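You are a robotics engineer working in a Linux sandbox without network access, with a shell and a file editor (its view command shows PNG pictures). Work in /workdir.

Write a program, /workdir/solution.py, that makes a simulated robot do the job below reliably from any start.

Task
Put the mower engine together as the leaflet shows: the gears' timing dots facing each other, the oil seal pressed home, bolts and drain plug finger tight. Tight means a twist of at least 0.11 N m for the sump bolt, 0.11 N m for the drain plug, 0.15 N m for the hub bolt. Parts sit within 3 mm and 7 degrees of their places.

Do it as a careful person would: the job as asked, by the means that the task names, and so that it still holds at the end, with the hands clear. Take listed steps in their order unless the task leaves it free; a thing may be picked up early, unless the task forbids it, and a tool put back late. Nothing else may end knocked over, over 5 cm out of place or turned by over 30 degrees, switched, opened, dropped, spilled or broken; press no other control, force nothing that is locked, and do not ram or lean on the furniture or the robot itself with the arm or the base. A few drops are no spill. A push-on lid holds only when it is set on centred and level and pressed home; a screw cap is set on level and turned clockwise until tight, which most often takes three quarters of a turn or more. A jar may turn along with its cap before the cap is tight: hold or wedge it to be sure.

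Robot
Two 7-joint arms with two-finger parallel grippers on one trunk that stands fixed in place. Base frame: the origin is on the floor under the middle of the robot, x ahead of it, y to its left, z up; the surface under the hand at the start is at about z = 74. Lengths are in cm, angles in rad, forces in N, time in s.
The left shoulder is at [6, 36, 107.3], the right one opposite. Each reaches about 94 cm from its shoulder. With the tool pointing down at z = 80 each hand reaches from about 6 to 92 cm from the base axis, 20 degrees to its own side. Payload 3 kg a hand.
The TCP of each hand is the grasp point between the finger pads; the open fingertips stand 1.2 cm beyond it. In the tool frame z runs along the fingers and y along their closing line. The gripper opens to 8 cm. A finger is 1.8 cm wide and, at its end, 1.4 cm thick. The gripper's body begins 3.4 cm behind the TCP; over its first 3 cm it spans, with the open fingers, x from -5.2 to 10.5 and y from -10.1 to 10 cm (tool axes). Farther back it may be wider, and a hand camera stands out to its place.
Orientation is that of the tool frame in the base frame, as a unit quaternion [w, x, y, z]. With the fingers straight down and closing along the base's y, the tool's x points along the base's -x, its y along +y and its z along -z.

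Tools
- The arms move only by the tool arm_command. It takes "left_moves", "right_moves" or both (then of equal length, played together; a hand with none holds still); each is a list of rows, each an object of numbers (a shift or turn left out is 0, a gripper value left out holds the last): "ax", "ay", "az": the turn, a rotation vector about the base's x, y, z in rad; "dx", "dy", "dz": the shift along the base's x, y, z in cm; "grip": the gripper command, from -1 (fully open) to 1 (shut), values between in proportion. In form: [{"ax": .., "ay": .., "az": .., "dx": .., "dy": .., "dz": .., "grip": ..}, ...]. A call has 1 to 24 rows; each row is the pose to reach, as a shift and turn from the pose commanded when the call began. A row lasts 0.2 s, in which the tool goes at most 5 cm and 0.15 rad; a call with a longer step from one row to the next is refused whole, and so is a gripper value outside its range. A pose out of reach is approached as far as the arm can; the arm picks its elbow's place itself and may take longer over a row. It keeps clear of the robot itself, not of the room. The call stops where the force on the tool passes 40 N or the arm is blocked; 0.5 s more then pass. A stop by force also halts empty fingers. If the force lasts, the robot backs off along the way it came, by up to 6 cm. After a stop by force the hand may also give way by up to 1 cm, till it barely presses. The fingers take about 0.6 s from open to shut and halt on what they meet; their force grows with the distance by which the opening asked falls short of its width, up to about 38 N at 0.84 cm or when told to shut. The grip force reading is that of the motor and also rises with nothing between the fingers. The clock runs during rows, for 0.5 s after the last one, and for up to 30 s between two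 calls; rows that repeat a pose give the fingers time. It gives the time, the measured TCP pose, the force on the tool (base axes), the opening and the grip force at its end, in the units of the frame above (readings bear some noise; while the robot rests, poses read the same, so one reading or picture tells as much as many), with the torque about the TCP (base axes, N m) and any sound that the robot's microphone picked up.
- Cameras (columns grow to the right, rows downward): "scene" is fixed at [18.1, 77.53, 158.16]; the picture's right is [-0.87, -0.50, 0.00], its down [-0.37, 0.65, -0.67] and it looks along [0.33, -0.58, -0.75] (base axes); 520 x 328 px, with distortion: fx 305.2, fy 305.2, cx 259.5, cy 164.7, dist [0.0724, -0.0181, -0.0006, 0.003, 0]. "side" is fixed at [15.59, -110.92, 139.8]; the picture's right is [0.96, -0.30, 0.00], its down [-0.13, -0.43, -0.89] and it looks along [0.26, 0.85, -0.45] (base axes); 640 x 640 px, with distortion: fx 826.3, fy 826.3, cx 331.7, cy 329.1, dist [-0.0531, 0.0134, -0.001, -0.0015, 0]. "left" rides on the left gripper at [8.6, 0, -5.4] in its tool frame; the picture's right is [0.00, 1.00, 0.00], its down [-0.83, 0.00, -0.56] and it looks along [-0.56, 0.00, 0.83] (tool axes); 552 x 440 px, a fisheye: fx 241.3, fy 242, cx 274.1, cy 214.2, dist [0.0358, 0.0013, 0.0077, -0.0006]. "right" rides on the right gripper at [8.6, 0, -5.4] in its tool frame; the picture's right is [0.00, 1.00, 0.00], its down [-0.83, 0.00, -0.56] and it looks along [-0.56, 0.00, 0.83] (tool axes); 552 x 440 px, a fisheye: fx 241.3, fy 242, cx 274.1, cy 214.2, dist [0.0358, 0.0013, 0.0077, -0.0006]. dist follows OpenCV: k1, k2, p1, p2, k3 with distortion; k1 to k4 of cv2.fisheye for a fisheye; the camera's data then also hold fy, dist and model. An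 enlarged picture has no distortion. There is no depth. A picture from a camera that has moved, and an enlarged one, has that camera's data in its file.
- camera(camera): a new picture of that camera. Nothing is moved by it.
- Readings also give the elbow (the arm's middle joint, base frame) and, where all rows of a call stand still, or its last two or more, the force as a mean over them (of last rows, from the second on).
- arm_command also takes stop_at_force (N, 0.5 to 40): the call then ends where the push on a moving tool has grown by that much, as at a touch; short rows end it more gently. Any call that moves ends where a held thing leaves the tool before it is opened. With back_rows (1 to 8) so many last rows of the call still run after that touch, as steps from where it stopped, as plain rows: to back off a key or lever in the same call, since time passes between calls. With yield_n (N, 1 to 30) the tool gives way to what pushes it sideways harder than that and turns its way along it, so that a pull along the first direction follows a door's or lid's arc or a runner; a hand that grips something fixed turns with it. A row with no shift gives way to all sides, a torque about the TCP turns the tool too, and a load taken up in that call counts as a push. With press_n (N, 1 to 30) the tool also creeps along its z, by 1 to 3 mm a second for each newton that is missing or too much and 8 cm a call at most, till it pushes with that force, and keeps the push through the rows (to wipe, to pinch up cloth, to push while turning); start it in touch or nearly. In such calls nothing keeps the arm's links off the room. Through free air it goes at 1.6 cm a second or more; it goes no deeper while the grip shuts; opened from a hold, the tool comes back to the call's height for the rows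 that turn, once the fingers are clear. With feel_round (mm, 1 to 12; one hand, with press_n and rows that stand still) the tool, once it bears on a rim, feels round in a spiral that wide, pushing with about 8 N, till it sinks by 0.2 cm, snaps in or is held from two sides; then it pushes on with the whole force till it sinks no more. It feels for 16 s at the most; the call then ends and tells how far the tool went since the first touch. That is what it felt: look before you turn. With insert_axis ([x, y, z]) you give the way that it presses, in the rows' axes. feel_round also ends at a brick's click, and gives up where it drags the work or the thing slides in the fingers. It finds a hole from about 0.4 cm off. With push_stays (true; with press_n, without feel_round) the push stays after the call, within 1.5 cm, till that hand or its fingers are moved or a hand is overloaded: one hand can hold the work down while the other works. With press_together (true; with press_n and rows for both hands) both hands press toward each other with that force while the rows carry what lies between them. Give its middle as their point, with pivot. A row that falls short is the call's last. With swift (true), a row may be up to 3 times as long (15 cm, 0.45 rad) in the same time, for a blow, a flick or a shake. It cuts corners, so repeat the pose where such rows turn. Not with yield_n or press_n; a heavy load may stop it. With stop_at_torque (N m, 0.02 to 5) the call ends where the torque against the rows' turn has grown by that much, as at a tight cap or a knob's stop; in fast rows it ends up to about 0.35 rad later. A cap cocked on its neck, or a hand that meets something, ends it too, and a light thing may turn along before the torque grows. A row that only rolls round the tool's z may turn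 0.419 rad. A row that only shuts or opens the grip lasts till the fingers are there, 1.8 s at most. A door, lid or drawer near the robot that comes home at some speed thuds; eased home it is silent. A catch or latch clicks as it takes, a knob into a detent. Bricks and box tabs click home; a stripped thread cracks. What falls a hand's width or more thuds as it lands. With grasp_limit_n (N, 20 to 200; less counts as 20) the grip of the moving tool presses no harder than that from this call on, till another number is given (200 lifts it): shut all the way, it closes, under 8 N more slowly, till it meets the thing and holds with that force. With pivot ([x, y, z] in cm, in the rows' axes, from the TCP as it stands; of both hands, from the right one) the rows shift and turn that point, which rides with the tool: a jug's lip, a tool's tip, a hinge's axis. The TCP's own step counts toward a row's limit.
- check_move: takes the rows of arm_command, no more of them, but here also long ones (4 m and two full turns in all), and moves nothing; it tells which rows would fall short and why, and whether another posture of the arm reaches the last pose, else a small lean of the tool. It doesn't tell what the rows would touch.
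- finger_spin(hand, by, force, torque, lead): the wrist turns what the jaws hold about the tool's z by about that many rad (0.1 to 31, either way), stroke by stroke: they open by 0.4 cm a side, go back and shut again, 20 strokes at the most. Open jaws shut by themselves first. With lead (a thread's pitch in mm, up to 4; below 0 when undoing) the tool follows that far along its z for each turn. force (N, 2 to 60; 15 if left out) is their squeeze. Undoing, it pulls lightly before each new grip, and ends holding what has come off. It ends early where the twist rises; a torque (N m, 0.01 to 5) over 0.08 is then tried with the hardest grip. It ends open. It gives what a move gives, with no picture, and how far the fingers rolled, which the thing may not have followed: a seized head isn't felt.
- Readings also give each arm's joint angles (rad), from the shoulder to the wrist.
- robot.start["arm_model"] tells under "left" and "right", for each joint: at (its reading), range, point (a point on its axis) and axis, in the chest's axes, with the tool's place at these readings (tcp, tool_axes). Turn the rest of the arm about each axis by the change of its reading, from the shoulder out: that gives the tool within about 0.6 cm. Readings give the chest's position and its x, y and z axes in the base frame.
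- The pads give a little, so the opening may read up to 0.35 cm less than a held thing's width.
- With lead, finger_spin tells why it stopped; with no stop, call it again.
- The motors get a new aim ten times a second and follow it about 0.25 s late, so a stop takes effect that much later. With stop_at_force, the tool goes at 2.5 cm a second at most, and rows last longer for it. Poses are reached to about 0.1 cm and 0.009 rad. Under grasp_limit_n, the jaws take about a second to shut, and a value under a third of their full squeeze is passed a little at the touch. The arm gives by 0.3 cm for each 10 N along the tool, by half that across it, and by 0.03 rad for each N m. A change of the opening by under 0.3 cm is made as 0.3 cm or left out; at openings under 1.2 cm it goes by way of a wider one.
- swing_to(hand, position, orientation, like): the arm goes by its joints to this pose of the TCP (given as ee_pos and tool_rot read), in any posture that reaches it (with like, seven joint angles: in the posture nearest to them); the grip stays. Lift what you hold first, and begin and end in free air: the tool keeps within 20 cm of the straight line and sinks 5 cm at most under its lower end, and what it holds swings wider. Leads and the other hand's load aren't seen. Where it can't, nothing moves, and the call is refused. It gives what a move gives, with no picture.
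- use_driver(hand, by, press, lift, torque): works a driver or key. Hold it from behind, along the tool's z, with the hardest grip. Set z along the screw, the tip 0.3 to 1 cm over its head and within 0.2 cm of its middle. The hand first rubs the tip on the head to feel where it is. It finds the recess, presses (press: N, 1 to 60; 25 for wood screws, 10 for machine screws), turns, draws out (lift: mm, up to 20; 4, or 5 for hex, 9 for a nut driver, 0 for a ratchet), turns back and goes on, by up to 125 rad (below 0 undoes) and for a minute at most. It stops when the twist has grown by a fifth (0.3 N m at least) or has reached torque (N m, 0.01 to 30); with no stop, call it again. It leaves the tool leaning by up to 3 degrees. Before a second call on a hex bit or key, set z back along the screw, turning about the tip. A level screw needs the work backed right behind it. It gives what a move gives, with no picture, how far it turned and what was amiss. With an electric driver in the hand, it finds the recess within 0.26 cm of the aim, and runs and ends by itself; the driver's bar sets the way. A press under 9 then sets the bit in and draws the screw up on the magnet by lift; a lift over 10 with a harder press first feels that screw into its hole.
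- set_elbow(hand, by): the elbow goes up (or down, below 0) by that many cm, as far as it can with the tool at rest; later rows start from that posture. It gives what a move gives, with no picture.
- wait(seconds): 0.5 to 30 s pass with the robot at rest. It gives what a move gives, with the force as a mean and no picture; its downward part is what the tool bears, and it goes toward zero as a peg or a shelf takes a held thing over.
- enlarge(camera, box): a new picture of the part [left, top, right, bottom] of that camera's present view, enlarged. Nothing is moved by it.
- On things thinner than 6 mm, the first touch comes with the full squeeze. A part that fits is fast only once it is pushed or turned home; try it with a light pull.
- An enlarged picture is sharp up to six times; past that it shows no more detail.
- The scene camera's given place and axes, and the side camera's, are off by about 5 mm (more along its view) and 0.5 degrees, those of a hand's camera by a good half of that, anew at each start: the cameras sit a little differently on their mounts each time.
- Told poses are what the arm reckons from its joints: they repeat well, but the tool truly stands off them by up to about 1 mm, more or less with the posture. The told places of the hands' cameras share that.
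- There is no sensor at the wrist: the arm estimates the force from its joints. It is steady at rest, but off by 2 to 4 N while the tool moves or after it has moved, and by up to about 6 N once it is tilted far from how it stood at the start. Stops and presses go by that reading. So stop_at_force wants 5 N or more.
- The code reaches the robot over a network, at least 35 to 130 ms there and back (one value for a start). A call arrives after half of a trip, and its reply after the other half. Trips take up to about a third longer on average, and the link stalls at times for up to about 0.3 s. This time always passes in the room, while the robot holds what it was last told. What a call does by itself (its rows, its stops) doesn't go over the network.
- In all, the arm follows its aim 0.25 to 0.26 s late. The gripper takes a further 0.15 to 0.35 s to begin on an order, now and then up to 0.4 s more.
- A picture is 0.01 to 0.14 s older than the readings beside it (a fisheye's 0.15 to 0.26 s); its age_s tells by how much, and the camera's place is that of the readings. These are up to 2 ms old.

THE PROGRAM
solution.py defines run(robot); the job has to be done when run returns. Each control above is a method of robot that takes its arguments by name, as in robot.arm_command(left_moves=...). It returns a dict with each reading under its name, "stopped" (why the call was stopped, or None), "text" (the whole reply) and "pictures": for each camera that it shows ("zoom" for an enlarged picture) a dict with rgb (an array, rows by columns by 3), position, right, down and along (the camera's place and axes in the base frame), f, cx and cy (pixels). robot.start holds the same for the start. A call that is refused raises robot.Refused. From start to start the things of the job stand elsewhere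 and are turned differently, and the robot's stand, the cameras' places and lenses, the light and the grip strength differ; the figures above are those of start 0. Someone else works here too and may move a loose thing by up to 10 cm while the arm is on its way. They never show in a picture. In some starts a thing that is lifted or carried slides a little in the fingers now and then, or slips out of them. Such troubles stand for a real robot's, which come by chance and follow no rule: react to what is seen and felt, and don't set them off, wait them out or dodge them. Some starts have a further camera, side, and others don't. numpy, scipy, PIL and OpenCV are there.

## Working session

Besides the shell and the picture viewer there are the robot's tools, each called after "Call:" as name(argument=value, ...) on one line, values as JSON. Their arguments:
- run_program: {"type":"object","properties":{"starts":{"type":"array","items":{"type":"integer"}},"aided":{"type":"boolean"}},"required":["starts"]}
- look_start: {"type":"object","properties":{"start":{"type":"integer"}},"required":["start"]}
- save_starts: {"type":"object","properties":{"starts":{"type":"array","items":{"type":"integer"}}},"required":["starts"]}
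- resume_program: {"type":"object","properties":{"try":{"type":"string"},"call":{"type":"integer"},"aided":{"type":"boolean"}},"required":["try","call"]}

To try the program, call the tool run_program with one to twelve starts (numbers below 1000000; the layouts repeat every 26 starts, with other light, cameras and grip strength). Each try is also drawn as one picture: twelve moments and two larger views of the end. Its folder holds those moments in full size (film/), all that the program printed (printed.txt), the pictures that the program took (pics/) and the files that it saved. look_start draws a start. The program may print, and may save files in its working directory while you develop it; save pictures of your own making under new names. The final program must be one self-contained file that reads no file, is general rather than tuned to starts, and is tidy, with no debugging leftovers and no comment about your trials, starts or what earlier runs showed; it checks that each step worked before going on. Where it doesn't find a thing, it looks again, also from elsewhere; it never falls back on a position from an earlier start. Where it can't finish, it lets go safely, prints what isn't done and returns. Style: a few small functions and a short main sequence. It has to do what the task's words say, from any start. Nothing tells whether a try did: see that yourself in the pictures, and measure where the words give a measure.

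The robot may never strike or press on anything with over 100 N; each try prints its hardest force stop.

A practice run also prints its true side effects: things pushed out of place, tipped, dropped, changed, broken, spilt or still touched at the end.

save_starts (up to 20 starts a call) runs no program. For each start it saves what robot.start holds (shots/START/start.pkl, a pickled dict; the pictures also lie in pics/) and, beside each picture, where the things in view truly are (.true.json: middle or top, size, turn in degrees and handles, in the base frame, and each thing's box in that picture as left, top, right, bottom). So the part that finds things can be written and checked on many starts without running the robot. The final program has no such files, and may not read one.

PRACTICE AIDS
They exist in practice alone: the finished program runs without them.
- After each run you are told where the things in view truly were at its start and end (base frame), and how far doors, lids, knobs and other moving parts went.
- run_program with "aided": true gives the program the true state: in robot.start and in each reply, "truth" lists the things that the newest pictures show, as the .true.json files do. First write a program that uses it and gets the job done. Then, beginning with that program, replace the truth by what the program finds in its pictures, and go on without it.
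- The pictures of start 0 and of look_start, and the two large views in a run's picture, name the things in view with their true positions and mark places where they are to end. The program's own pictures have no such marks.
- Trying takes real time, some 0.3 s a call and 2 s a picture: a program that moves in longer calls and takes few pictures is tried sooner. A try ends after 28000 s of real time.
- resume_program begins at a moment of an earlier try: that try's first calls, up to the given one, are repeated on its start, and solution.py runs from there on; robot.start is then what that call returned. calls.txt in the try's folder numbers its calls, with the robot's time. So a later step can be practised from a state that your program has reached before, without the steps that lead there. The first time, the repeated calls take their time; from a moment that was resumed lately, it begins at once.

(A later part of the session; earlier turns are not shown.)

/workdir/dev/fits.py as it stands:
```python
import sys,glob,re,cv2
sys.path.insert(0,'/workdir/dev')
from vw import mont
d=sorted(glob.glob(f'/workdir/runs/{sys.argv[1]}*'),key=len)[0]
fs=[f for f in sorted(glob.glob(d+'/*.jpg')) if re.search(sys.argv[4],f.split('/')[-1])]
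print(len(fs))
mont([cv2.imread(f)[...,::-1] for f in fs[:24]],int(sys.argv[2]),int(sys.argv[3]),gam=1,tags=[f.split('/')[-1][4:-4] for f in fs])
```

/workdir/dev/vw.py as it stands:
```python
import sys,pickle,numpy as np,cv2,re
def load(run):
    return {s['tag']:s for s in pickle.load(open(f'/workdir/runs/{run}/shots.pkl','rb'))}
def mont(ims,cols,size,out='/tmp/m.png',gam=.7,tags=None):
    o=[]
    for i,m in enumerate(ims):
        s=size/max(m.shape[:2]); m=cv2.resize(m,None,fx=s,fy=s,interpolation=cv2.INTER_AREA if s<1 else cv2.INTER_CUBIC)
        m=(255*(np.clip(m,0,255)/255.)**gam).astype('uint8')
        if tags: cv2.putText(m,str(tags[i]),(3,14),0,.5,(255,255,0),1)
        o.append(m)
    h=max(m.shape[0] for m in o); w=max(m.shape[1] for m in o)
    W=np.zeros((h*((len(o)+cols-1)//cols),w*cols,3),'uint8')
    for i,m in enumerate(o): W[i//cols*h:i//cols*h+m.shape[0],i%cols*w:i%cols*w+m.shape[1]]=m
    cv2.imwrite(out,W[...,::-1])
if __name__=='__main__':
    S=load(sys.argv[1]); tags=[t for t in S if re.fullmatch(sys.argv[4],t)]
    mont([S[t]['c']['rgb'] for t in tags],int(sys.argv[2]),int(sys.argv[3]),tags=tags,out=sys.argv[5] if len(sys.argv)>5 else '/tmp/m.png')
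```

View /tmp/m.png

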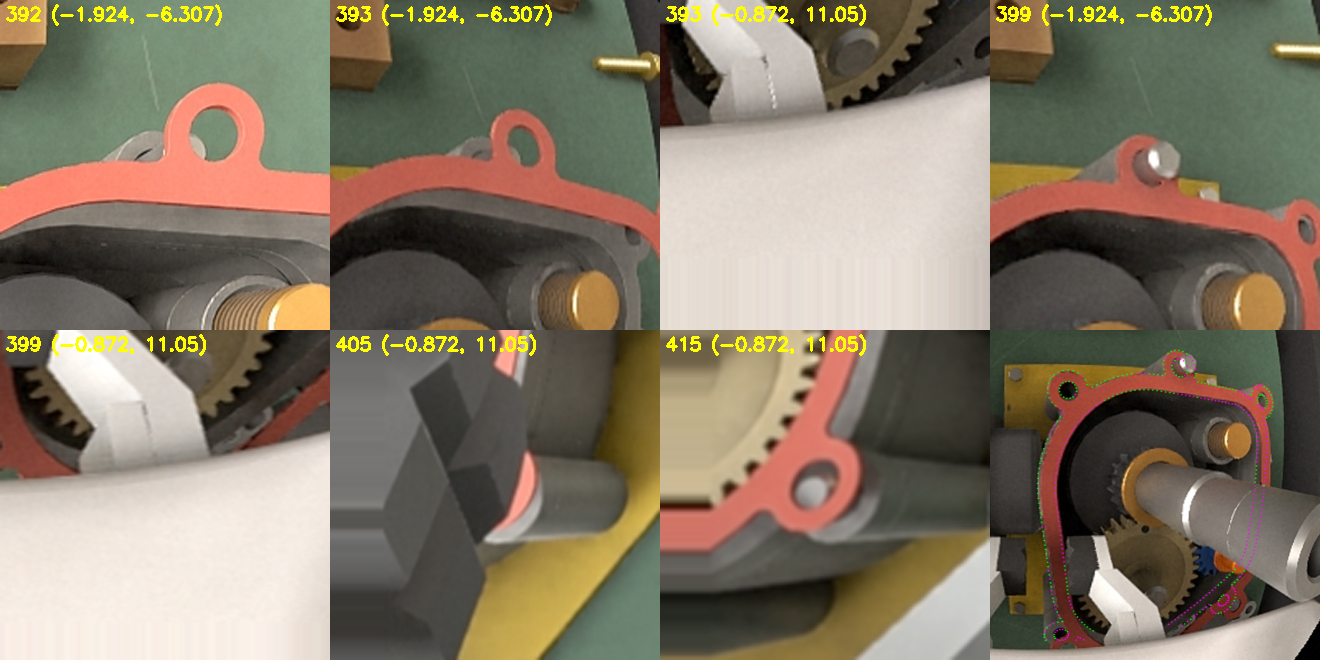

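```bash
cd /workdir; grep -E '^(>>|Trouble|GAUGE|EXAMINE|REPLAN|LEADS)' runs/047_start15/log.txt | cut -c1-170 | awk '/install.*dowel/{f=1} f' | grep -v '>> pick' | head -120
```

```text
>> install 435 t1062 dowel
>> approach 435 t1062 dowel@[-13.3, 3.0, 1.2] right cost 2.4 w1 o1.9 to [-1.9, -6.3, 6.8]/0
>> insert 448 t1089 right cost 2.4 w1 o1.9 to [-1.9, -6.3, 6.8]/0
Trouble: the dowel slipped out.
>> withdraw 454 t1108
>> take_stock 457 t1114
EXAMINE 499 dowel@[-2.2, -13.3, 0.5]/90 -> dowel@[-2.3, -13.1, 0.5]/90 score 0.76 halo 0.02 
EXAMINE 507 dowel@[-6.5, -18.2, 0.5]/90 -> dowel@[-6.4, -18.1, 0.5]/90 score 0.75 halo 0.05 
>> install 507 t1231 dowel
>> approach 507 t1231 dowel@[-2.3, -13.1, 0.5]/90 left cost 15.2 wNone o7.5 to [-1.6, -19.1, 0.5]/90
>> nudge 514 t1275 dowel@[-2.2, -13.2, 0.5]/90 left cost 15.2 wNone o7.5 to [-1.6, -19.1, 0.5]/90
EXAMINE 526 dowel@[-2.0, -16.2, 0.5]/90 -> dowel@[-2.5, -16.3, 0.5]/90 score 0.75 halo 0.03 
>> approach 526 t1297 dowel@[-6.4, -18.1, 0.5]/90 right cost 13.9 wNone o7.5 to [-9.2, -17.7, 0.5]/90
REPLAN
>> approach 533 t1339 dowel@[-2.5, -16.3, 0.5]/90 left cost 9.0 wNone o7.5 to [-4.4, -14.4, 0.5]/90
>> nudge 543 t1387 dowel@[-2.5, -16.3, 0.5]/90 left cost 9.0 wNone o7.5 to [-4.4, -14.4, 0.5]/90
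EXAMINE 555 dowel@[-4.2, -13.8, 0.5]/90 -> dowel@[-4.6, -13.9, 0.5]/90 score 0.78 halo 0.03 
>> approach 555 t1408 dowel@[-4.6, -13.9, 0.5]/90 right cost 8.7 wNone o7.5 to [-8.2, -13.4, 0.5]/90
>> nudge 565 t1456 dowel@[-4.6, -14.0, 0.5]/90 right cost 8.7 wNone o7.5 to [-8.2, -13.4, 0.5]/90
EXAMINE 577 dowel@[-7.3, -12.8, 0.5]/90 -> dowel@[-8.5, -13.2, 0.5]/90 score 0.62 halo 0.04 
>> approach 577 t1478 dowel@[-8.5, -13.2, 0.5]/90 right cost 8.8 wNone o0 to [-12.7, -9.7, 0.5]/90
>> nudge 586 t1520 dowel@[-8.5, -13.1, 0.5]/90 right cost 8.8 wNone o0 to [-12.7, -9.7, 0.5]/90
EXAMINE 598 dowel@[-11.1, -11.8, 0.5]/90 -> dowel@[-12.9, -12.1, 0.5]/90 score 0.82 halo 0.02 
>> approach 598 t1543 dowel@[-12.9, -12.1, 0.5]/90 right cost 8.0 wNone o7.5 to [-11.7, -6.7, 0.5]/90
>> nudge 607 t1586 dowel@[-12.9, -12.1, 0.6]/90 right cost 8.0 wNone o7.5 to [-11.7, -6.7, 0.5]/90
EXAMINE 620 dowel@[-12.2, -9.2, 0.5]/90 -> dowel@[-12.1, -9.1, 0.5]/90 score 0.67 halo 0.02 
>> approach 620 t1609 dowel@[-12.1, -9.1, 0.5]/90 left cost 5.1 wNone o7.5 to [-13.1, -13.8, 0.5]/90
>> nudge 630 t1657 dowel@[-12.2, -9.1, 0.5]/90 left cost 5.1 wNone o7.5 to [-13.1, -13.8, 0.5]/90
EXAMINE 644 dowel@[-12.8, -12.0, 0.5]/90 -> dowel@[-12.7, -11.8, 0.5]/90 score 0.78 halo 0.03 
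>> approach 644 t1680 dowel@[-12.7, -11.8, 0.5]/90 left cost 7.7 wNone o7.5 to [-15.0, -9.4, 0.5]/90
>> nudge 653 t1721 dowel@[-12.7, -11.9, 0.5]/90 left cost 7.7 wNone o7.5 to [-15.0, -9.4, 0.5]/90
EXAMINE 665 dowel@[-14.2, -9.3, 0.5]/90 -> dowel@[-14.1, -9.5, 0.5]/90 score 0.84 halo 0.02 
>> approach 665 t1742 dowel@[-14.1, -9.5, 0.5]/90 right cost 8.6 wNone o7.5 to [-12.0, -11.6, 0.5]/90
>> nudge 675 t1789 dowel@[-14.1, -9.6, 0.6]/90 right cost 8.6 wNone o7.5 to [-12.0, -11.6, 0.5]/90
EXAMINE 687 dowel@[-12.5, -12.1, 0.5]/90 -> dowel@[-11.9, -11.8, 0.5]/90 score 0.71 halo 0.03 
>> approach 687 t1812 dowel@[-11.9, -11.8, 0.5]/90 left cost 8.2 wNone o7.5 to [-6.9, -10.8, 0.5]/90
>> nudge 697 t1859 dowel@[-11.9, -11.7, 0.5]/90 left cost 8.2 wNone o7.5 to [-6.9, -10.8, 0.5]/90
EXAMINE 709 dowel@[-8.9, -11.9, 0.5]/90 -> dowel@[-7.9, -12.3, 0.5]/90 score 0.72 halo 0.03 
Trouble: the dowel does not keep still.
>> withdraw 709 t1880
>> take_stock 710 t1886
EXAMINE 753 dowel@[14.1, 63.7, 1.2] -> dowel@[14.4, 64.5, 1.2] score 0.50 halo 0.30 
>> install 753 t1983 dowel
>> approach 753 t1983 dowel@[14.4, 64.5, 1.2] left cost 2.9 w1 o1.9 to [-1.9, -6.3, 6.8]/0
>> insert 764 t2007 left cost 2.9 w1 o1.9 to [-1.9, -6.3, 6.8]/0
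Trouble: the dowel does not go in.
>> withdraw 831 t2132
>> set_down 831 t2132   
>> take_stock 850 t2198
EXAMINE 901 dowel@[-6.3, -18.2, 0.5]/90 -> dowel@[-6.4, -18.1, 0.5]/90 score 0.78 halo 0.04 
>> install 901 t2318 dowel
>> approach 901 t2318 dowel@[-7.8, -12.4, 0.5]/90 right cost 10.0 wNone o0 to [-3.6, -12.4, 0.5]/90
>> nudge 910 t2365 dowel@[-7.9, -12.4, 0.5]/90 right cost 10.0 wNone o0 to [-3.6, -12.4, 0.5]/90
EXAMINE 922 dowel@[-5.0, -13.2, 0.5]/90 -> dowel@[-4.9, -13.8, 0.5]/90 score 0.74 halo 0.03 
>> approach 922 t2388 dowel@[-6.4, -18.1, 0.5]/90 left cost 11.5 wNone o7.5 to [-11.0, -19.1, 0.5]/90
>> nudge 932 t2435 dowel@[-6.3, -18.1, 0.5]/90 left cost 11.5 wNone o7.5 to [-11.0, -19.1, 0.5]/90
EXAMINE 944 dowel@[-9.3, -18.8, 0.5]/90 -> dowel@[-9.3, -19.4, 0.5]/90 score 0.76 halo 0.03 
>> approach 944 t2457 dowel@[-4.9, -13.8, 0.5]/90 left cost 10.3 wNone o7.5 to [-3.1, -9.4, 0.5]/90
>> nudge 953 t2498 dowel@[-4.9, -13.8, 0.5]/90 left cost 10.3 wNone o7.5 to [-3.1, -9.4, 0.5]/90
EXAMINE 965 dowel@[-3.9, -11.0, 0.5]/90 -> dowel@[-3.6, -11.4, 0.5]/90 score 0.74 halo 0.02 
>> approach 965 t2521 dowel@[-9.3, -19.4, 0.5]/90 left cost 13.3 wNone o7.5 to [-10.3, -23.7, 0.5]/90
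>> nudge 974 t2565 dowel@[-9.3, -19.4, 0.5]/90 left cost 13.3 wNone o7.5 to [-10.3, -23.7, 0.5]/90
EXAMINE 986 dowel@[-9.2, -22.4, 0.5]/90 -> dowel@[-8.9, -22.9, 0.5]/90 score 0.69 halo 0.03 
>> approach 986 t2587 dowel@[-8.9, -22.9, 0.5]/90 left cost 11.2 wNone o7.5 to [-11.1, -27.1, 0.5]/90
>> nudge 995 t2630 dowel@[-9.0, -23.0, 0.5]/90 left cost 11.2 wNone o7.5 to [-11.1, -27.1, 0.5]/90
EXAMINE 1008 dowel@[-9.8, -25.9, 0.5]/90 -> dowel@[-9.7, -25.7, 0.5]/90 score 0.70 halo 0.03 
>> approach 1008 t2654 dowel@[-9.7, -25.7, 0.5]/90 left cost 10.9 wNone o7.5 to [-8.8, -29.7, 0.5]/90
>> nudge 1017 t2698 dowel@[-9.7, -25.7, 0.5]/90 left cost 10.9 wNone o7.5 to [-8.8, -29.7, 0.5]/90
EXAMINE 1029 dowel@[-9.8, -28.7, 0.5]/90 -> dowel@[-8.9, -29.0, 0.5]/90 score 0.63 halo 0.03 
>> approach 1029 t2720 dowel@[-8.9, -29.0, 0.5]/90 left cost 14.6 wNone o7.5 to [-8.4, -33.1, 0.5]/90
>> nudge 1038 t2762 dowel@[-8.9, -29.1, 0.5]/90 left cost 14.6 wNone o7.5 to [-8.4, -33.1, 0.5]/90
EXAMINE 1050 dowel@[-9.2, -32.1, 0.5]/90 -> dowel@[-8.9, -33.0, 0.5]/90 score 0.66 halo 0.05 
>> approach 1050 t2787 dowel@[-8.9, -33.0, 0.5]/90 left cost 14.0 wNone o7.5 to [-10.7, -28.5, 0.5]/90
>> nudge 1059 t2822 dowel@[-8.9, -33.1, 0.5]/90 left cost 14.0 wNone o7.5 to [-10.7, -28.5, 0.5]/90
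EXAMINE 1071 dowel@[-9.3, -30.1, 0.5]/90 -> dowel@[-8.9, -29.1, 0.5]/90 score 0.68 halo 0.04 
>> approach 1071 t2844 dowel@[-8.9, -29.1, 0.5]/90 left cost 10.9 wNone o1.75 to [6.0, 22.0, 0.3]/0
>> shift 1080 t2861 dowel@[-9.0, -29.2, 0.5]/90 left cost 10.9 wNone o1.75 to [6.0, 22.0, 0.3]/0
>> set_down 1083 t2867   
EXAMINE 1106 dowel@[6.0, 22.0, 1.5] -> dowel@[5.9, 22.0, 1.2] score 0.80 halo 0.02 
>> approach 1106 t2932 dowel@[5.9, 22.0, 1.2] left cost 2.4 w1 o1.9 to [-0.9, 11.0, 6.8]/0
>> insert 1118 t2958 left cost 2.4 w1 o1.9 to [-0.9, 11.0, 6.8]/0
>> gauge 1135 t2992  dowel@[-0.9, 11.0, 8.0] 1.50
GAUGE dowel 0.08 z 6.88 share 0.87
>> push 1137 t2992 dowel@[-0.9, 11.0, 8.1] 
>> gauge 1151 t3021  dowel@[-0.9, 11.0, 8.1] 1.50
GAUGE dowel -0.05 z 6.83 share 0.74
>> install 1153 t3021 dowel
>> approach 1153 t3021 dowel@[-3.6, -11.4, 0.5]/90 left cost 8.2 wNone o7.5 to [-7.2, -11.7, 0.5]/90
>> nudge 1162 t3064 dowel@[-3.6, -11.4, 0.5]/90 left cost 8.2 wNone o7.5 to [-7.2, -11.7, 0.5]/90
EXAMINE 1174 dowel@[-6.5, -12.3, 0.5]/90 -> dowel@[-3.8, -12.3, 0.5]/90 score 0.72 halo 0.03 
>> approach 1174 t3087 dowel@[-3.8, -12.3, 0.5]/90 left cost 9.7 wNone o7.5 to [-3.0, -14.6, 0.5]/90
>> nudge 1183 t3129 dowel@[-3.8, -12.3, 0.5]/90 left cost 9.7 wNone o7.5 to [-3.0, -14.6, 0.5]/90
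EXAMINE 1195 dowel@[-3.6, -15.3, 0.5]/90 -> dowel@[-3.9, -15.7, 0.5]/90 score 0.81 halo 0.03 
>> approach 1195 t3150 dowel@[-3.9, -15.7, 0.5]/90 right cost 5.5 wNone o7.5 to [-1.3, -11.4, 0.5]/90
>> nudge 1205 t3195 dowel@[-3.9, -15.9, 0.7]/89 right cost 5.5 wNone o7.5 to [-1.3, -11.4, 0.5]/90
EXAMINE 1219 dowel@[-2.5, -13.3, 0.6]/89 -> dowel@[-2.4, -13.8, 0.5]/90 score 0.70 halo 0.02 
Trouble: no hand gets at the dowel.
>> withdraw 1219 t3221
>> take_stock 1220 t3253
EXAMINE 1260 dowel@[-2.4, -13.9, 0.5]/90 -> dowel@[-2.5, -13.7, 0.5]/90 score 0.82 halo 0.02 
>> install 1260 t3349 dowel
>> approach 1260 t3349 dowel@[-2.5, -13.7, 0.5]/90 right cost 15.9 wNone o7.5 to [-1.6, -16.3, 0.5]/90
>> nudge 1269 t3398 dowel@[-2.5, -13.9, 0.5]/90 right cost 15.9 wNone o7.5 to [-1.6, -16.3, 0.5]/90
EXAMINE 1281 dowel@[-2.3, -16.8, 0.5]/90 -> dowel@[-2.5, -16.9, 0.5]/90 score 0.69 halo 0.03 
>> approach 1281 t3420 dowel@[-2.5, -16.9, 0.5]/90 right cost 9.8 wNone o7.5 to [1.9, -18.8, 0.5]/90
>> nudge 1290 t3461 dowel@[-2.6, -16.9, 0.5]/90 right cost 9.8 wNone o7.5 to [1.9, -18.8, 0.5]/90
EXAMINE 1304 dowel@[-0.2, -18.7, 0.5]/90 -> dowel@[-0.0, -19.0, 0.5]/90 score 0.58 halo 0.02 
>> approach 1304 t3486 dowel@[-0.0, -19.0, 0.5]/90 left cost 8.6 wNone o7.5 to [2.9, -17.8, 0.5]/90
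>> nudge 1314 t3533 dowel@[-0.1, -18.9, 0.5]/90 left cost 8.6 wNone o7.5 to [2.9, -17.8, 0.5]/90
EXAMINE 1326 dowel@[2.7, -17.7, 0.5]/90 -> dowel@[2.9, -18.6, 0.5]/90 score 0.72 halo 0.04 
>> approach 1326 t3555 dowel@[2.9, -18.6, 0.5]/90 left cost 15.6 wNone o7.5 to [-1.1, -22.9, 0.5]/90
>> nudge 1335 t3597 dowel@[3.0, -18.6, 0.5]/90 left cost 15.6 wNone o7.5 to [-1.1, -22.9, 0.5]/90
EXAMINE 1348 dowel@[1.1, -21.0, 0.5]/90 -> dowel@[2.8, -19.9, 0.5]/90 score 0.65 halo 0.04 
Trouble: no hand gets at the dowel.
>> withdraw 1348 t3620
>> take_stock 1349 t3652
EXAMINE 1395 dowel@[2.6, -19.9, 0.5]/90 -> dowel@[2.7, -19.9, 0.5]/90 score 0.72 halo 0.03 
>> install 1395 t3772 dowel
Trouble: no hand gets at the dowel.
>> withdraw 1395 t3772
```

```bash
cd /workdir; dev/lg 047_start13 915 942 '' 170 | grep -vE 'fit_.*(cover)' | head -50; for s in 14 17 18 19; do echo == $s; grep -B1 -E 'force on the tool|passe[sd] 40|blocked' runs/047_start$s/log.txt | grep -v '^--' | sed -E 's/M\[[^]]*\]//' | cut -c1-230 | head -14; done
```

```text
>> pick 915 t2096 sump bolt@[20.0,-22.0,0.6]/84 left cost 3.9 w1.25 o2.15 to [-6.3,7.9,7.7]/0
 916 t2099 arm_c l 2x[0.0,0.0,0.0] g2.1 -> [21.25,-19.28,5.38] side 68 tilt 15.1 F[0.2,-0.7,2.4] o2.18 g0.0 w1
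 917 t2102 arm_c l 10x[-0.01,-0.01,-3.51] {'saf': 10.0} -> [21.29,-19.27,1.84] side 68 tilt 15.1 F[0.3,-0.2,0.7] o2.18 g0.1 w1
 918 t2103 arm_c l 2x[0.0,0.0,0.0] g0.0 {'grasp_limit_n': 200} -> [21.29,-19.27,1.84] side 68 tilt 15.1 F[-0.4,0.4,1.1] o1.2 g34.2 w1
>> insert 918 t2103 left cost 3.9 w1.25 o2.15 to [-6.3,7.9,7.7]/0
 919 t2107 arm_c l 9x[0.0,0.0,6.62] {'saf': 30} -> [21.27,-19.28,8.44] side 68 tilt 15.1 F[0.1,-0.1,1.2] o1.2 g34.3 w4
 920 t2114 arm_c l 20x[-5.47,7.45,5.7,0.01,0.48,0.73] {'saf': 16} -> [15.76,-11.83,14.2] side 118 tilt 30.6 F[0.1,-1.4,1.5] o1.18 g33.7 w5
 921 t2118 arm_c l 21x[-4.05,5.72,0.95,0.06,0.54,0.72] {'saf': 16} -> [11.72,-6.11,15.09] side 160 tilt 46.4 F[0.9,-0.9,0.8] o1.18 g33.7 w4
 922 t2122 arm_c l 17x[2.19,5.97,2.3,0.02,0.47,0.53] {'saf': 16} -> [13.92,-0.14,17.45] side -170 tilt 57.3 F[-0.3,-0.3,0.3] o1.18 g33.8 w3
 923 t2126 arm_c l 6x[-0.95,7.66,0.0,-0.0,0.12,0.12] {'saf': 16} -> [12.98,7.51,17.41] side -161 tilt 59.4 F[-0.6,-0.1,0.4] o1.18 g33.8 w3
 924 t2132 arm_c l 7x[-5.95,7.12,-7.98,-0.0,0.08,0.08] {'saf': 16} -> [7.04,14.63,9.5] side -155 tilt 61.0 F[1.9,1.0,2.7] o1.2 g34.0 w11
 925 t2137 arm_c l 5x[-7.66,2.28,-0.19,-0.01,0.07,0.08] {'saf': 16} -> [-0.59,16.98,9.26] side -148 tilt 62.2 F[0.3,0.9,1.4] o1.2 g34.3 w11
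 926 t2142 arm_c l 8x[-7.66,-1.93,9.63,-0.02,0.2,0.2] {'saf': 16} -> [-8.28,15.04,18.89] side -127 tilt 65.7 F[-0.8,0.4,1.4] o1.2 g34.3 w8
 927 t2146 arm_c l 8x[2.04,-6.43,0.0,-0.04,0.21,0.2] {'saf': 16} -> [-6.26,8.64,18.88] side -91 tilt 68.6 F[0.3,0.5,-0.4] o1.2 g34.2 w4
 928 t2148 arm_c l 4x[0.0,0.0,-1.13] {'saf': 10.0} -> [-6.23,8.58,17.74] side -91 tilt 68.6 F[0.6,0.9,1.3] o1.2 g34.2 w1
 fit_0929_267_sumpbolt share 0.72 at [-6.332 8.086 11.866] yaw -72.7 axis [-0.002 0.004 1. ] moved [-0.007 0.024 -0.021] turned [ 0.001 -0.002 -0.592]
 fit_0929_268_sumpbolt share 0.79 at [-6.278 7.999 11.892] yaw -71.8 axis [-0.006 0.026 1. ] moved [ 0.047 -0.063 0.005] turned [-1.251 -0.241 0.333]
 fit_0929_269_sumpbolt share 0.81 at [-6.312 8.517 11.687] yaw -121.0 axis [ 0.006 -0.093 0.996] moved [-0.062 0.071 -0.009] turned [ 1.28 0.497 -0.773]
 932 t2150 arm_c l 4x[0.02,0.01,-0.16,-0.1,-0.01,-0.0] {'saf': 16} -> [-6.19,8.61,17.61] side -93 tilt 74.0 F[1.0,0.3,1.0] o1.2 g33.7 w2
 933 t2155 arm_c l 18x[0.0,0.0,-3.78] {'saf': 10} -> [-6.21,8.59,13.92] side -93 tilt 74.0 F[1.7,2.4,3.6] o1.2 g33.8 w6
 934 t2156 arm_c l 2x[0.0,0.0,0.0] g2.5 -> [-6.26,8.56,13.83] side -92 tilt 73.6 F[0.2,0.6,1.0] o2.5 g0.1 w3
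 935 t2158 arm_c l 8x[-0.03,-0.02,2.52,0.01,-0.0,0.0] -> [-6.21,8.54,16.34] side -92 tilt 73.6 F[0.5,1.2,0.7] o2.5 g0.0 w2
>> gauge 935 t2158 sump bolt@[-6.3,7.9,10.3] 1.50
 fit_0937_272_sumpbolt share 0.29 at [-6.474 8.09 7.441] yaw -4.4 moved [-0.068 0.03 0.103] turned [0. 0. 1.734]
GAUGE sump bolt -0.40 z 7.32 share 0.29
 938 t2161 arm_c l 9x[0.0,0.0,17.74] -> [-6.27,8.55,34.09] side -92 tilt 73.6 F[0.5,1.3,0.9] o2.5 g0.0 w2
 939 t2164 swing l -> [3.77,2.52,34.04] side -120 tilt 14.8 F[-0.4,-1.1,1.9] o2.5 g0.1 dq 0.01 w1
 940 t2165 arm_c l 5x[0.0,0.0,-7.0] g8.0 -> [3.73,2.55,27.1] side -120 tilt 14.9 F[1.2,-0.1,0.9] o7.97 g0.0 w1
>> gauge 940 t2165 sump bolt@[-6.3,7.9,10.3] 1.50
 fit_0942_274_sumpbolt share 0.22 at [-6.337 7.813 7.938] yaw 3.4 moved [0.046 0.043 0.078] turned [ 0. 0. -2.481]
GAUGE sump bolt -0.02 z 7.70 share 0.22
Trouble: the sump bolt is not seen in its place.
>> withdraw 942 t2165
== 14
   492 t1222 arm_c l 3x[-0.0, 0.02, -0.16, -0.0, 0.0, 0.0] {'stop_at_force': 16} -> [-4.99, 3.94, 12.38] side 105 tilt 0.3 F[-1.3, 1.9, -0.3]  o1.16 g35.8 w1
   493 t1224 arm_c l 8x[0.0, 0.0, -1.35, -0.0, 0.0, 0.0] {'stop_at_force': 10} -> [-5.0, 3.97, 11.16] side 105 tilt 0.2 F[-0.4, 2.6, -0.1]  o1.16 g36.0 w2 stopped in row 7 (left hand): the force on the tool changed by as much as w
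   524 t1286 arm_c r 3x[0.06, -0.03, -0.3, -0.0, 0.0, -0.0] {'stop_at_force': 16} -> [-1.84, -6.33, 11.21] side 105 tilt 0.1 F[-0.5, 0.4, 0.7]  o0.88 g36.2 w1
   525 t1288 arm_c r 9x[0.0, 0.0, -1.6, -0.0, -0.0, 0.0] {'stop_at_force': 10} -> [-1.87, -6.32, 10.71] side 105 tilt 0.1 F[-2.0, -0.7, 1.4]  o0.88 g36.0 w1 stopped in row 5 (right hand): the force on the tool changed by as much a
   526 t1289 arm_c r 7x[-0.02, -0.04, -1.11, 0.0, 0.0, 0.0] {'stop_at_force': 10} -> [-1.87, -6.32, 10.71] side 105 tilt 0.1 F[-1.0, -0.4, 1.6]  o0.88 g36.0 w1 stopped in row 3 (right hand): the force on the tool changed by as muc
   527 t1292 arm_c r 12x[0.0, 0.0, 0.0, 0.0, 0.0, 0.0] {'press_n': 25, 'yield_n': 2, 'insert_axis': [0, 0, -1]} -> [-1.89, -6.35, 9.27] side 105 tilt 0.4 F[1.5, 0.0, -1.9]  o0.88 g36.6 w3 stopped in row 12 (right hand): the force 
   572 t1378 arm_c r 3x[0.11, 0.02, -0.3, 0.0, -0.0, 0.0] {'stop_at_force': 16} -> [-0.77, 11.0, 11.49] side -90 tilt 30.4 F[-1.1, 2.5, -1.1]  o0.85 g36.1 w1
   573 t1380 arm_c r 9x[0.0, 0.0, -1.6, 0.0, 0.0, 0.0] {'stop_at_force': 10} -> [-0.78, 11.08, 10.6] side -90 tilt 30.4 F[-0.5, 2.5, -0.6]  o0.85 g35.8 w2 stopped in row 7 (right hand): the force on the tool changed by as much as 
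   574 t1381 arm_c r 6x[-0.02, -0.02, -0.76, 0.0, 0.0, -0.0] {'stop_at_force': 10} -> [-0.77, 11.08, 10.47] side -90 tilt 30.1 F[-1.0, 2.1, -1.6]  o0.85 g35.9 w1 stopped in row 5 (right hand): the force on the tool changed by as m
   575 t1382 arm_c r 5x[-0.03, -0.02, -0.63, -0.0, -0.0, -0.0] {'stop_at_force': 10} -> [-0.78, 11.09, 10.44] side -90 tilt 30.1 F[-1.1, 1.8, -0.6]  o0.85 g36.5 w1 stopped in row 4 (right hand): the force on the tool changed by as
   1167 t2670 arm_c r 3x[0.08, -0.01, -0.38, -0.0, 0.0, -0.0] {'stop_at_force': 16} -> [-2.87, 5.78, 14.8] side -30 tilt 0.2 F[0.1, 0.0, 0.7]  o1.6 g36.1 w1
   1168 t2672 arm_c r 6x[0.0, 0.0, -0.8, 0.0, -0.0, 0.0] {'stop_at_force': 10} -> [-2.88, 5.73, 14.0] side -30 tilt 0.1 F[-0.7, 0.4, 0.4]  o1.6 g36.5 w8 stopped in row 6 (right hand): the force on the tool changed by as much as wa
   1269 t2866 arm_c r 2x[0.0, 0.0, 0.0, 0.0, 0.0, 0.0] g1.5  -> [22.69, 7.81, 5.5] side 171 tilt 29.9 F[-2.3, 1.8, 1.2]  o1.5 g0.1 w1
   1270 t2868 arm_c r 9x[0.0, 0.02, -3.49, 0.0, 0.0, 0.0] {'stop_at_force': 10.0} -> [23.01, 7.95, 5.03] side 171 tilt 30.4 F[-2.0, 0.9, 0.0]  o1.5 g0.0 w6 the right forearm leant on something, up to 45 N hardest press of base, tr
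== 17
   311 t704 arm_c l 3x[-0.01, 0.01, -0.47, -0.0, -0.0, -0.0] {'stop_at_force': 16} -> [-0.78, 10.97, 11.04] side 105 tilt 0.1 F[1.6, -0.5, -2.3]  o0.86 g45.1 w1
   312 t705 arm_c l 9x[0.0, 0.0, -1.6, 0.0, -0.0, -0.0] {'stop_at_force': 10} -> [-0.84, 10.97, 10.53] side 105 tilt 0.1 F[0.9, -0.3, -3.0]  o0.86 g45.0 w2 stopped in row 5 (left hand): the force on the tool changed by as much as 
   313 t707 arm_c l 7x[0.01, -0.02, -1.06, -0.0, -0.0, 0.0] {'stop_at_force': 10} -> [-0.83, 10.95, 10.26] side 105 tilt 0.1 F[1.6, -0.3, -2.4]  o0.86 g44.7 w2 stopped in row 5 (left hand): the force on the tool changed by as much
   314 t708 arm_c l 6x[-0.0, -0.0, -0.79, -0.0, -0.0, 0.0] {'stop_at_force': 10} -> [-0.83, 10.95, 10.21] side 105 tilt 0.1 F[1.7, -0.5, -3.1]  o0.86 g45.9 w1 stopped in row 4 (left hand): the force on the tool changed by as much 
   343 t761 arm_c r 3x[0.01, 0.07, -0.45, -0.0, 0.0, 0.0] {'stop_at_force': 16} -> [-1.86, -6.29, 11.18] side -105 tilt 15.1 F[-0.7, 1.4, -0.4]  o0.9 g45.2 w1
   344 t762 arm_c r 9x[0.0, 0.0, -1.6, -0.0, -0.0, -0.0] {'stop_at_force': 10} -> [-1.86, -6.38, 10.74] side -105 tilt 15.1 F[-0.7, 1.8, 0.4]  o0.9 g45.2 w2 stopped in row 5 (right hand): the force on the tool changed by as much a
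   345 t764 arm_c r 7x[-0.01, 0.08, -1.18, -0.0, 0.0, -0.0] {'stop_at_force': 10} -> [-1.91, -6.38, 10.69] side -105 tilt 15.0 F[-0.2, 1.4, 0.6]  o0.9 g45.2 w1 stopped in row 4 (right hand): the force on the tool changed by as muc
   739 t1676 arm_c l 9x[-0.0, -0.02, 0.03, 0.0, -0.01, 2.08] g0.0 {'grasp_limit_n': 200} -> [4.52, 8.9, 12.99] side 110 tilt 0.3 F[1.5, -0.3, 0.0]  o1.18 g44.9 w4
   740 t1678 arm_c l 6x[0.0, 0.0, 0.0, 0.0, 0.0, -2.09] {'stop_at_torque': 0.2} -> [4.5, 8.91, 12.95] side -9 tilt 0.3 F[0.4, 0.0, -1.1]  o1.18 g45.5 w8 stopped in row 6 (left hand): the force on the tool passed its limit at 40 N 
== 18
   306 t706 arm_c r 3x[0.02, -0.12, -0.45, -0.0, -0.0, 0.0] {'stop_at_force': 16} -> [-4.89, 4.06, 13.05] side -1 tilt 15.1 F[-0.2, 0.8, -0.4]  o1.47 g31.9 w2
   307 t707 arm_c r 16x[0.0, 0.0, -3.4, 0.0, -0.0, 0.0] {'stop_at_force': 10} -> [-4.92, 4.05, 12.47] side -1 tilt 15.1 F[0.8, -0.8, -0.2]  o1.47 g32.0 w2 stopped in row 5 (right hand): the force on the tool changed by as much as 
   586 t1408 arm_c r 3x[0.0, -0.05, -0.29, 0.0, -0.0, -0.0] {'stop_at_force': 16} -> [-0.79, 10.99, 11.14] side -60 tilt 0.4 F[0.4, 1.2, -0.6]  o0.9 g32.1 w1
   587 t1410 arm_c r 9x[0.0, 0.0, -1.6, -0.0, 0.0, -0.0] {'stop_at_force': 10} -> [-0.78, 11.05, 10.28] side -60 tilt 0.6 F[0.8, 0.1, -1.2]  o0.9 g32.4 w2 stopped in row 8 (right hand): the force on the tool changed by as much as 
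   588 t1411 arm_c r 5x[-0.03, -0.01, -0.73, -0.0, 0.0, -0.0] {'stop_at_force': 10} -> [-0.77, 11.06, 10.23] side -60 tilt 0.7 F[1.3, 1.5, -2.1]  o0.9 g31.7 w1 stopped in row 4 (right hand): the force on the tool changed by as muc
   633 t1502 arm_c r 4x[0.17, 0.1, -0.51, -0.0, -0.0, 0.0] {'stop_at_force': 16} -> [-1.8, -6.23, 11.15] side -105 tilt 14.7 F[-0.1, 0.6, -1.3]  o0.88 g32.2 w2
   634 t1504 arm_c r 9x[0.0, 0.0, -1.6, -0.0, 0.0, -0.0] {'stop_at_force': 10} -> [-1.8, -6.19, 10.47] side -105 tilt 14.7 F[-0.3, 0.2, 1.0]  o0.88 g32.2 w2 stopped in row 6 (right hand): the force on the tool changed by as much a
   635 t1505 arm_c r 6x[-0.01, -0.0, -0.9, 0.0, -0.0, -0.0] {'stop_at_force': 10} -> [-1.82, -6.18, 10.31] side -105 tilt 14.8 F[0.7, 0.4, -3.7]  o0.88 g31.9 w1 stopped in row 4 (right hand): the force on the tool changed by as mu
   636 t1507 arm_c r 5x[0.01, -0.01, -0.74, -0.0, -0.0, 0.0] {'stop_at_force': 10} -> [-1.83, -6.2, 10.28] side -105 tilt 15.1 F[-1.2, 1.0, -1.1]  o0.87 g31.5 w1 stopped in row 4 (right hand): the force on the tool changed by as m
   711 t1682 arm_c l 24x[0.0, 0.0, -5.43, -0.0, 0.0, 0.0] {'stop_at_force': 10} -> [0.47, 0.17, 16.58] side -165 tilt 58.0 F[1.1, 0.1, -5.9]  o4.3 g31.7 w6
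   712 t1685 arm_c l 16x[0.0, 0.0, -3.45, -0.0, 0.0, 0.0] {'stop_at_force': 10} -> [0.55, 0.23, 14.24] side -166 tilt 58.1 F[2.0, -0.7, -6.3]  o4.28 g31.6 w7 stopped in row 13 (left hand): the force on the tool changed by as much 
   713 t1686 arm_c l 7x[-0.05, -0.05, -1.09, 0.01, 0.0, 0.0] {'stop_at_force': 10} -> [0.55, 0.22, 14.23] side -165 tilt 58.3 F[1.0, -1.7, -4.0]  o4.28 g31.2 w5 stopped in row 3 (left hand): the force on the tool changed by as muc
   719 t1697 arm_c l 24x[0.0, 0.0, -5.43, -0.0, 0.0, 0.0] {'stop_at_force': 10} -> [0.35, 0.17, 16.69] side -166 tilt 57.6 F[3.7, -0.4, -5.2]  o4.28 g31.7 w8
   720 t1700 arm_c l 16x[0.0, 0.0, -3.45, -0.0, 0.0, 0.0] {'stop_at_force': 10} -> [0.47, 0.21, 14.91] side -166 tilt 57.6 F[3.1, 0.6, -8.3]  o4.28 g31.4 w4 stopped in row 10 (left hand): the force on the tool changed by as much a
== 19
   209 t468 arm_c l 3x[0.12, 0.05, -0.4, -0.0, -0.0, -0.01] {'stop_at_force': 16} -> [-4.95, 4.17, 12.94] side -1 tilt 0.3 F[-0.3, 0.2, -0.8]  o1.48 g39.5 w1
   210 t471 arm_c l 16x[0.0, 0.0, -3.4, -0.0, 0.0, -0.0] {'stop_at_force': 10} -> [-4.97, 4.1, 11.31] side -1 tilt 0.3 F[-0.9, 0.0, -1.4]  o1.48 g39.5 w2 stopped in row 8 (left hand): the force on the tool changed by as much as wa
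   298 t662 arm_c l 3x[0.08, -0.03, -0.47, -0.0, -0.0, -0.0] {'stop_at_force': 16} -> [-0.84, 10.96, 11.08] side 105 tilt 0.1 F[-1.5, 1.2, -0.7]  o0.87 g39.6 w2
   299 t664 arm_c l 9x[0.0, 0.0, -1.6, 0.0, 0.0, -0.0] {'stop_at_force': 10} -> [-0.78, 11.04, 10.59] side 105 tilt 0.1 F[-1.5, 0.0, 0.0]  o0.87 g40.5 w2 stopped in row 5 (left hand): the force on the tool changed by as much as wa
   300 t665 arm_c l 7x[-0.07, 0.02, -1.1, 0.0, 0.0, 0.0] {'stop_at_force': 10} -> [-0.79, 11.04, 10.59] side 105 tilt 0.1 F[-1.3, 0.2, 0.0]  o0.87 g40.1 w1 stopped in row 4 (left hand): the force on the tool changed by as much as 
   344 t746 arm_c r 3x[0.02, 0.12, -0.48, -0.0, 0.0, 0.0] {'stop_at_force': 16} -> [-1.88, -6.14, 11.12] side -105 tilt 14.9 F[-0.8, -3.8, -0.8]  o0.9 g39.8 w1
   345 t748 arm_c r 9x[0.0, 0.0, -1.6, -0.0, -0.0, -0.0] {'stop_at_force': 10} -> [-1.87, -6.19, 10.69] side -105 tilt 14.8 F[-0.9, -3.5, -1.6]  o0.9 g40.0 w2 stopped in row 6 (right hand): the force on the tool changed by as much
   346 t750 arm_c r 7x[-0.01, 0.04, -1.16, 0.0, 0.0, -0.0] {'stop_at_force': 10} -> [-1.84, -6.11, 10.45] side -105 tilt 14.9 F[0.1, -1.9, -2.1]  o0.9 g39.8 w2 stopped in row 5 (right hand): the force on the tool changed by as muc
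   347 t751 arm_c r 6x[-0.04, -0.04, -0.92, 0.0, 0.0, -0.0] {'stop_at_force': 10} -> [-1.82, -6.12, 10.41] side -105 tilt 15.3 F[-0.7, -2.2, -1.3]  o0.9 g40.4 w2 stopped in row 5 (right hand): the force on the tool changed by as m
   1236 t2786 arm_c l 2x[0.0, 0.0, 0.0, 0.0, 0.03, -0.7]  -> [-3.81, 4.54, 13.83] side -117 tilt 10.5 F[-19.5, 6.9, -5.8]  o0.0 g29.4 w7
   1237 t2788 arm_c l 8x[-0.0, -0.0, -0.0, 0.02, 0.02, 0.16] g0.0  -> [-2.72, 5.4, 14.29] side -126 tilt 3.9 F[-0.2, 0.8, -1.0]  o2.7 g0.1 w13 stopped in row 2 (left hand): the force on the tool passed its limit at 49 N (the readi
   1245 t2801 arm_c l 2x[0.0, 0.0, 0.0, 0.0, 0.0, 0.0] g2.9  -> [-2.64, 6.08, 13.99] side -130 tilt 1.8 F[20.6, 19.5, -2.1]  o2.87 g0.0 w5
   1246 t2802 arm_c l 5x[0.0, 0.0, 2.0, 0.0, 0.0, 0.0]  -> [-2.94, 6.19, 14.65] side -129 tilt 3.1 F[0.1, 0.2, -0.1]  o2.87 g0.1 w1 stopped in row 4 (left hand): the force on the tool passed its limit at 49 N (the readings are fro
   1256 t2818 arm_c l 5x[-0.22, -0.23, -0.01, -0.01, -0.01, 0.68] g0.0 {'grasp_limit_n': 200} -> [-3.03, 5.39, 13.96] side -93 tilt 1.8 F[8.2, -0.1, 0.1]  o1.77 g40.2 w12
```

```bash
cd /workdir; python3 dev/fits.py 047_start13 4 330 'fit_09(1[5-9]|2[0-9]|3[0-9]|4[0-2])_.*(sumpbolt)'
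```

```text
9
```

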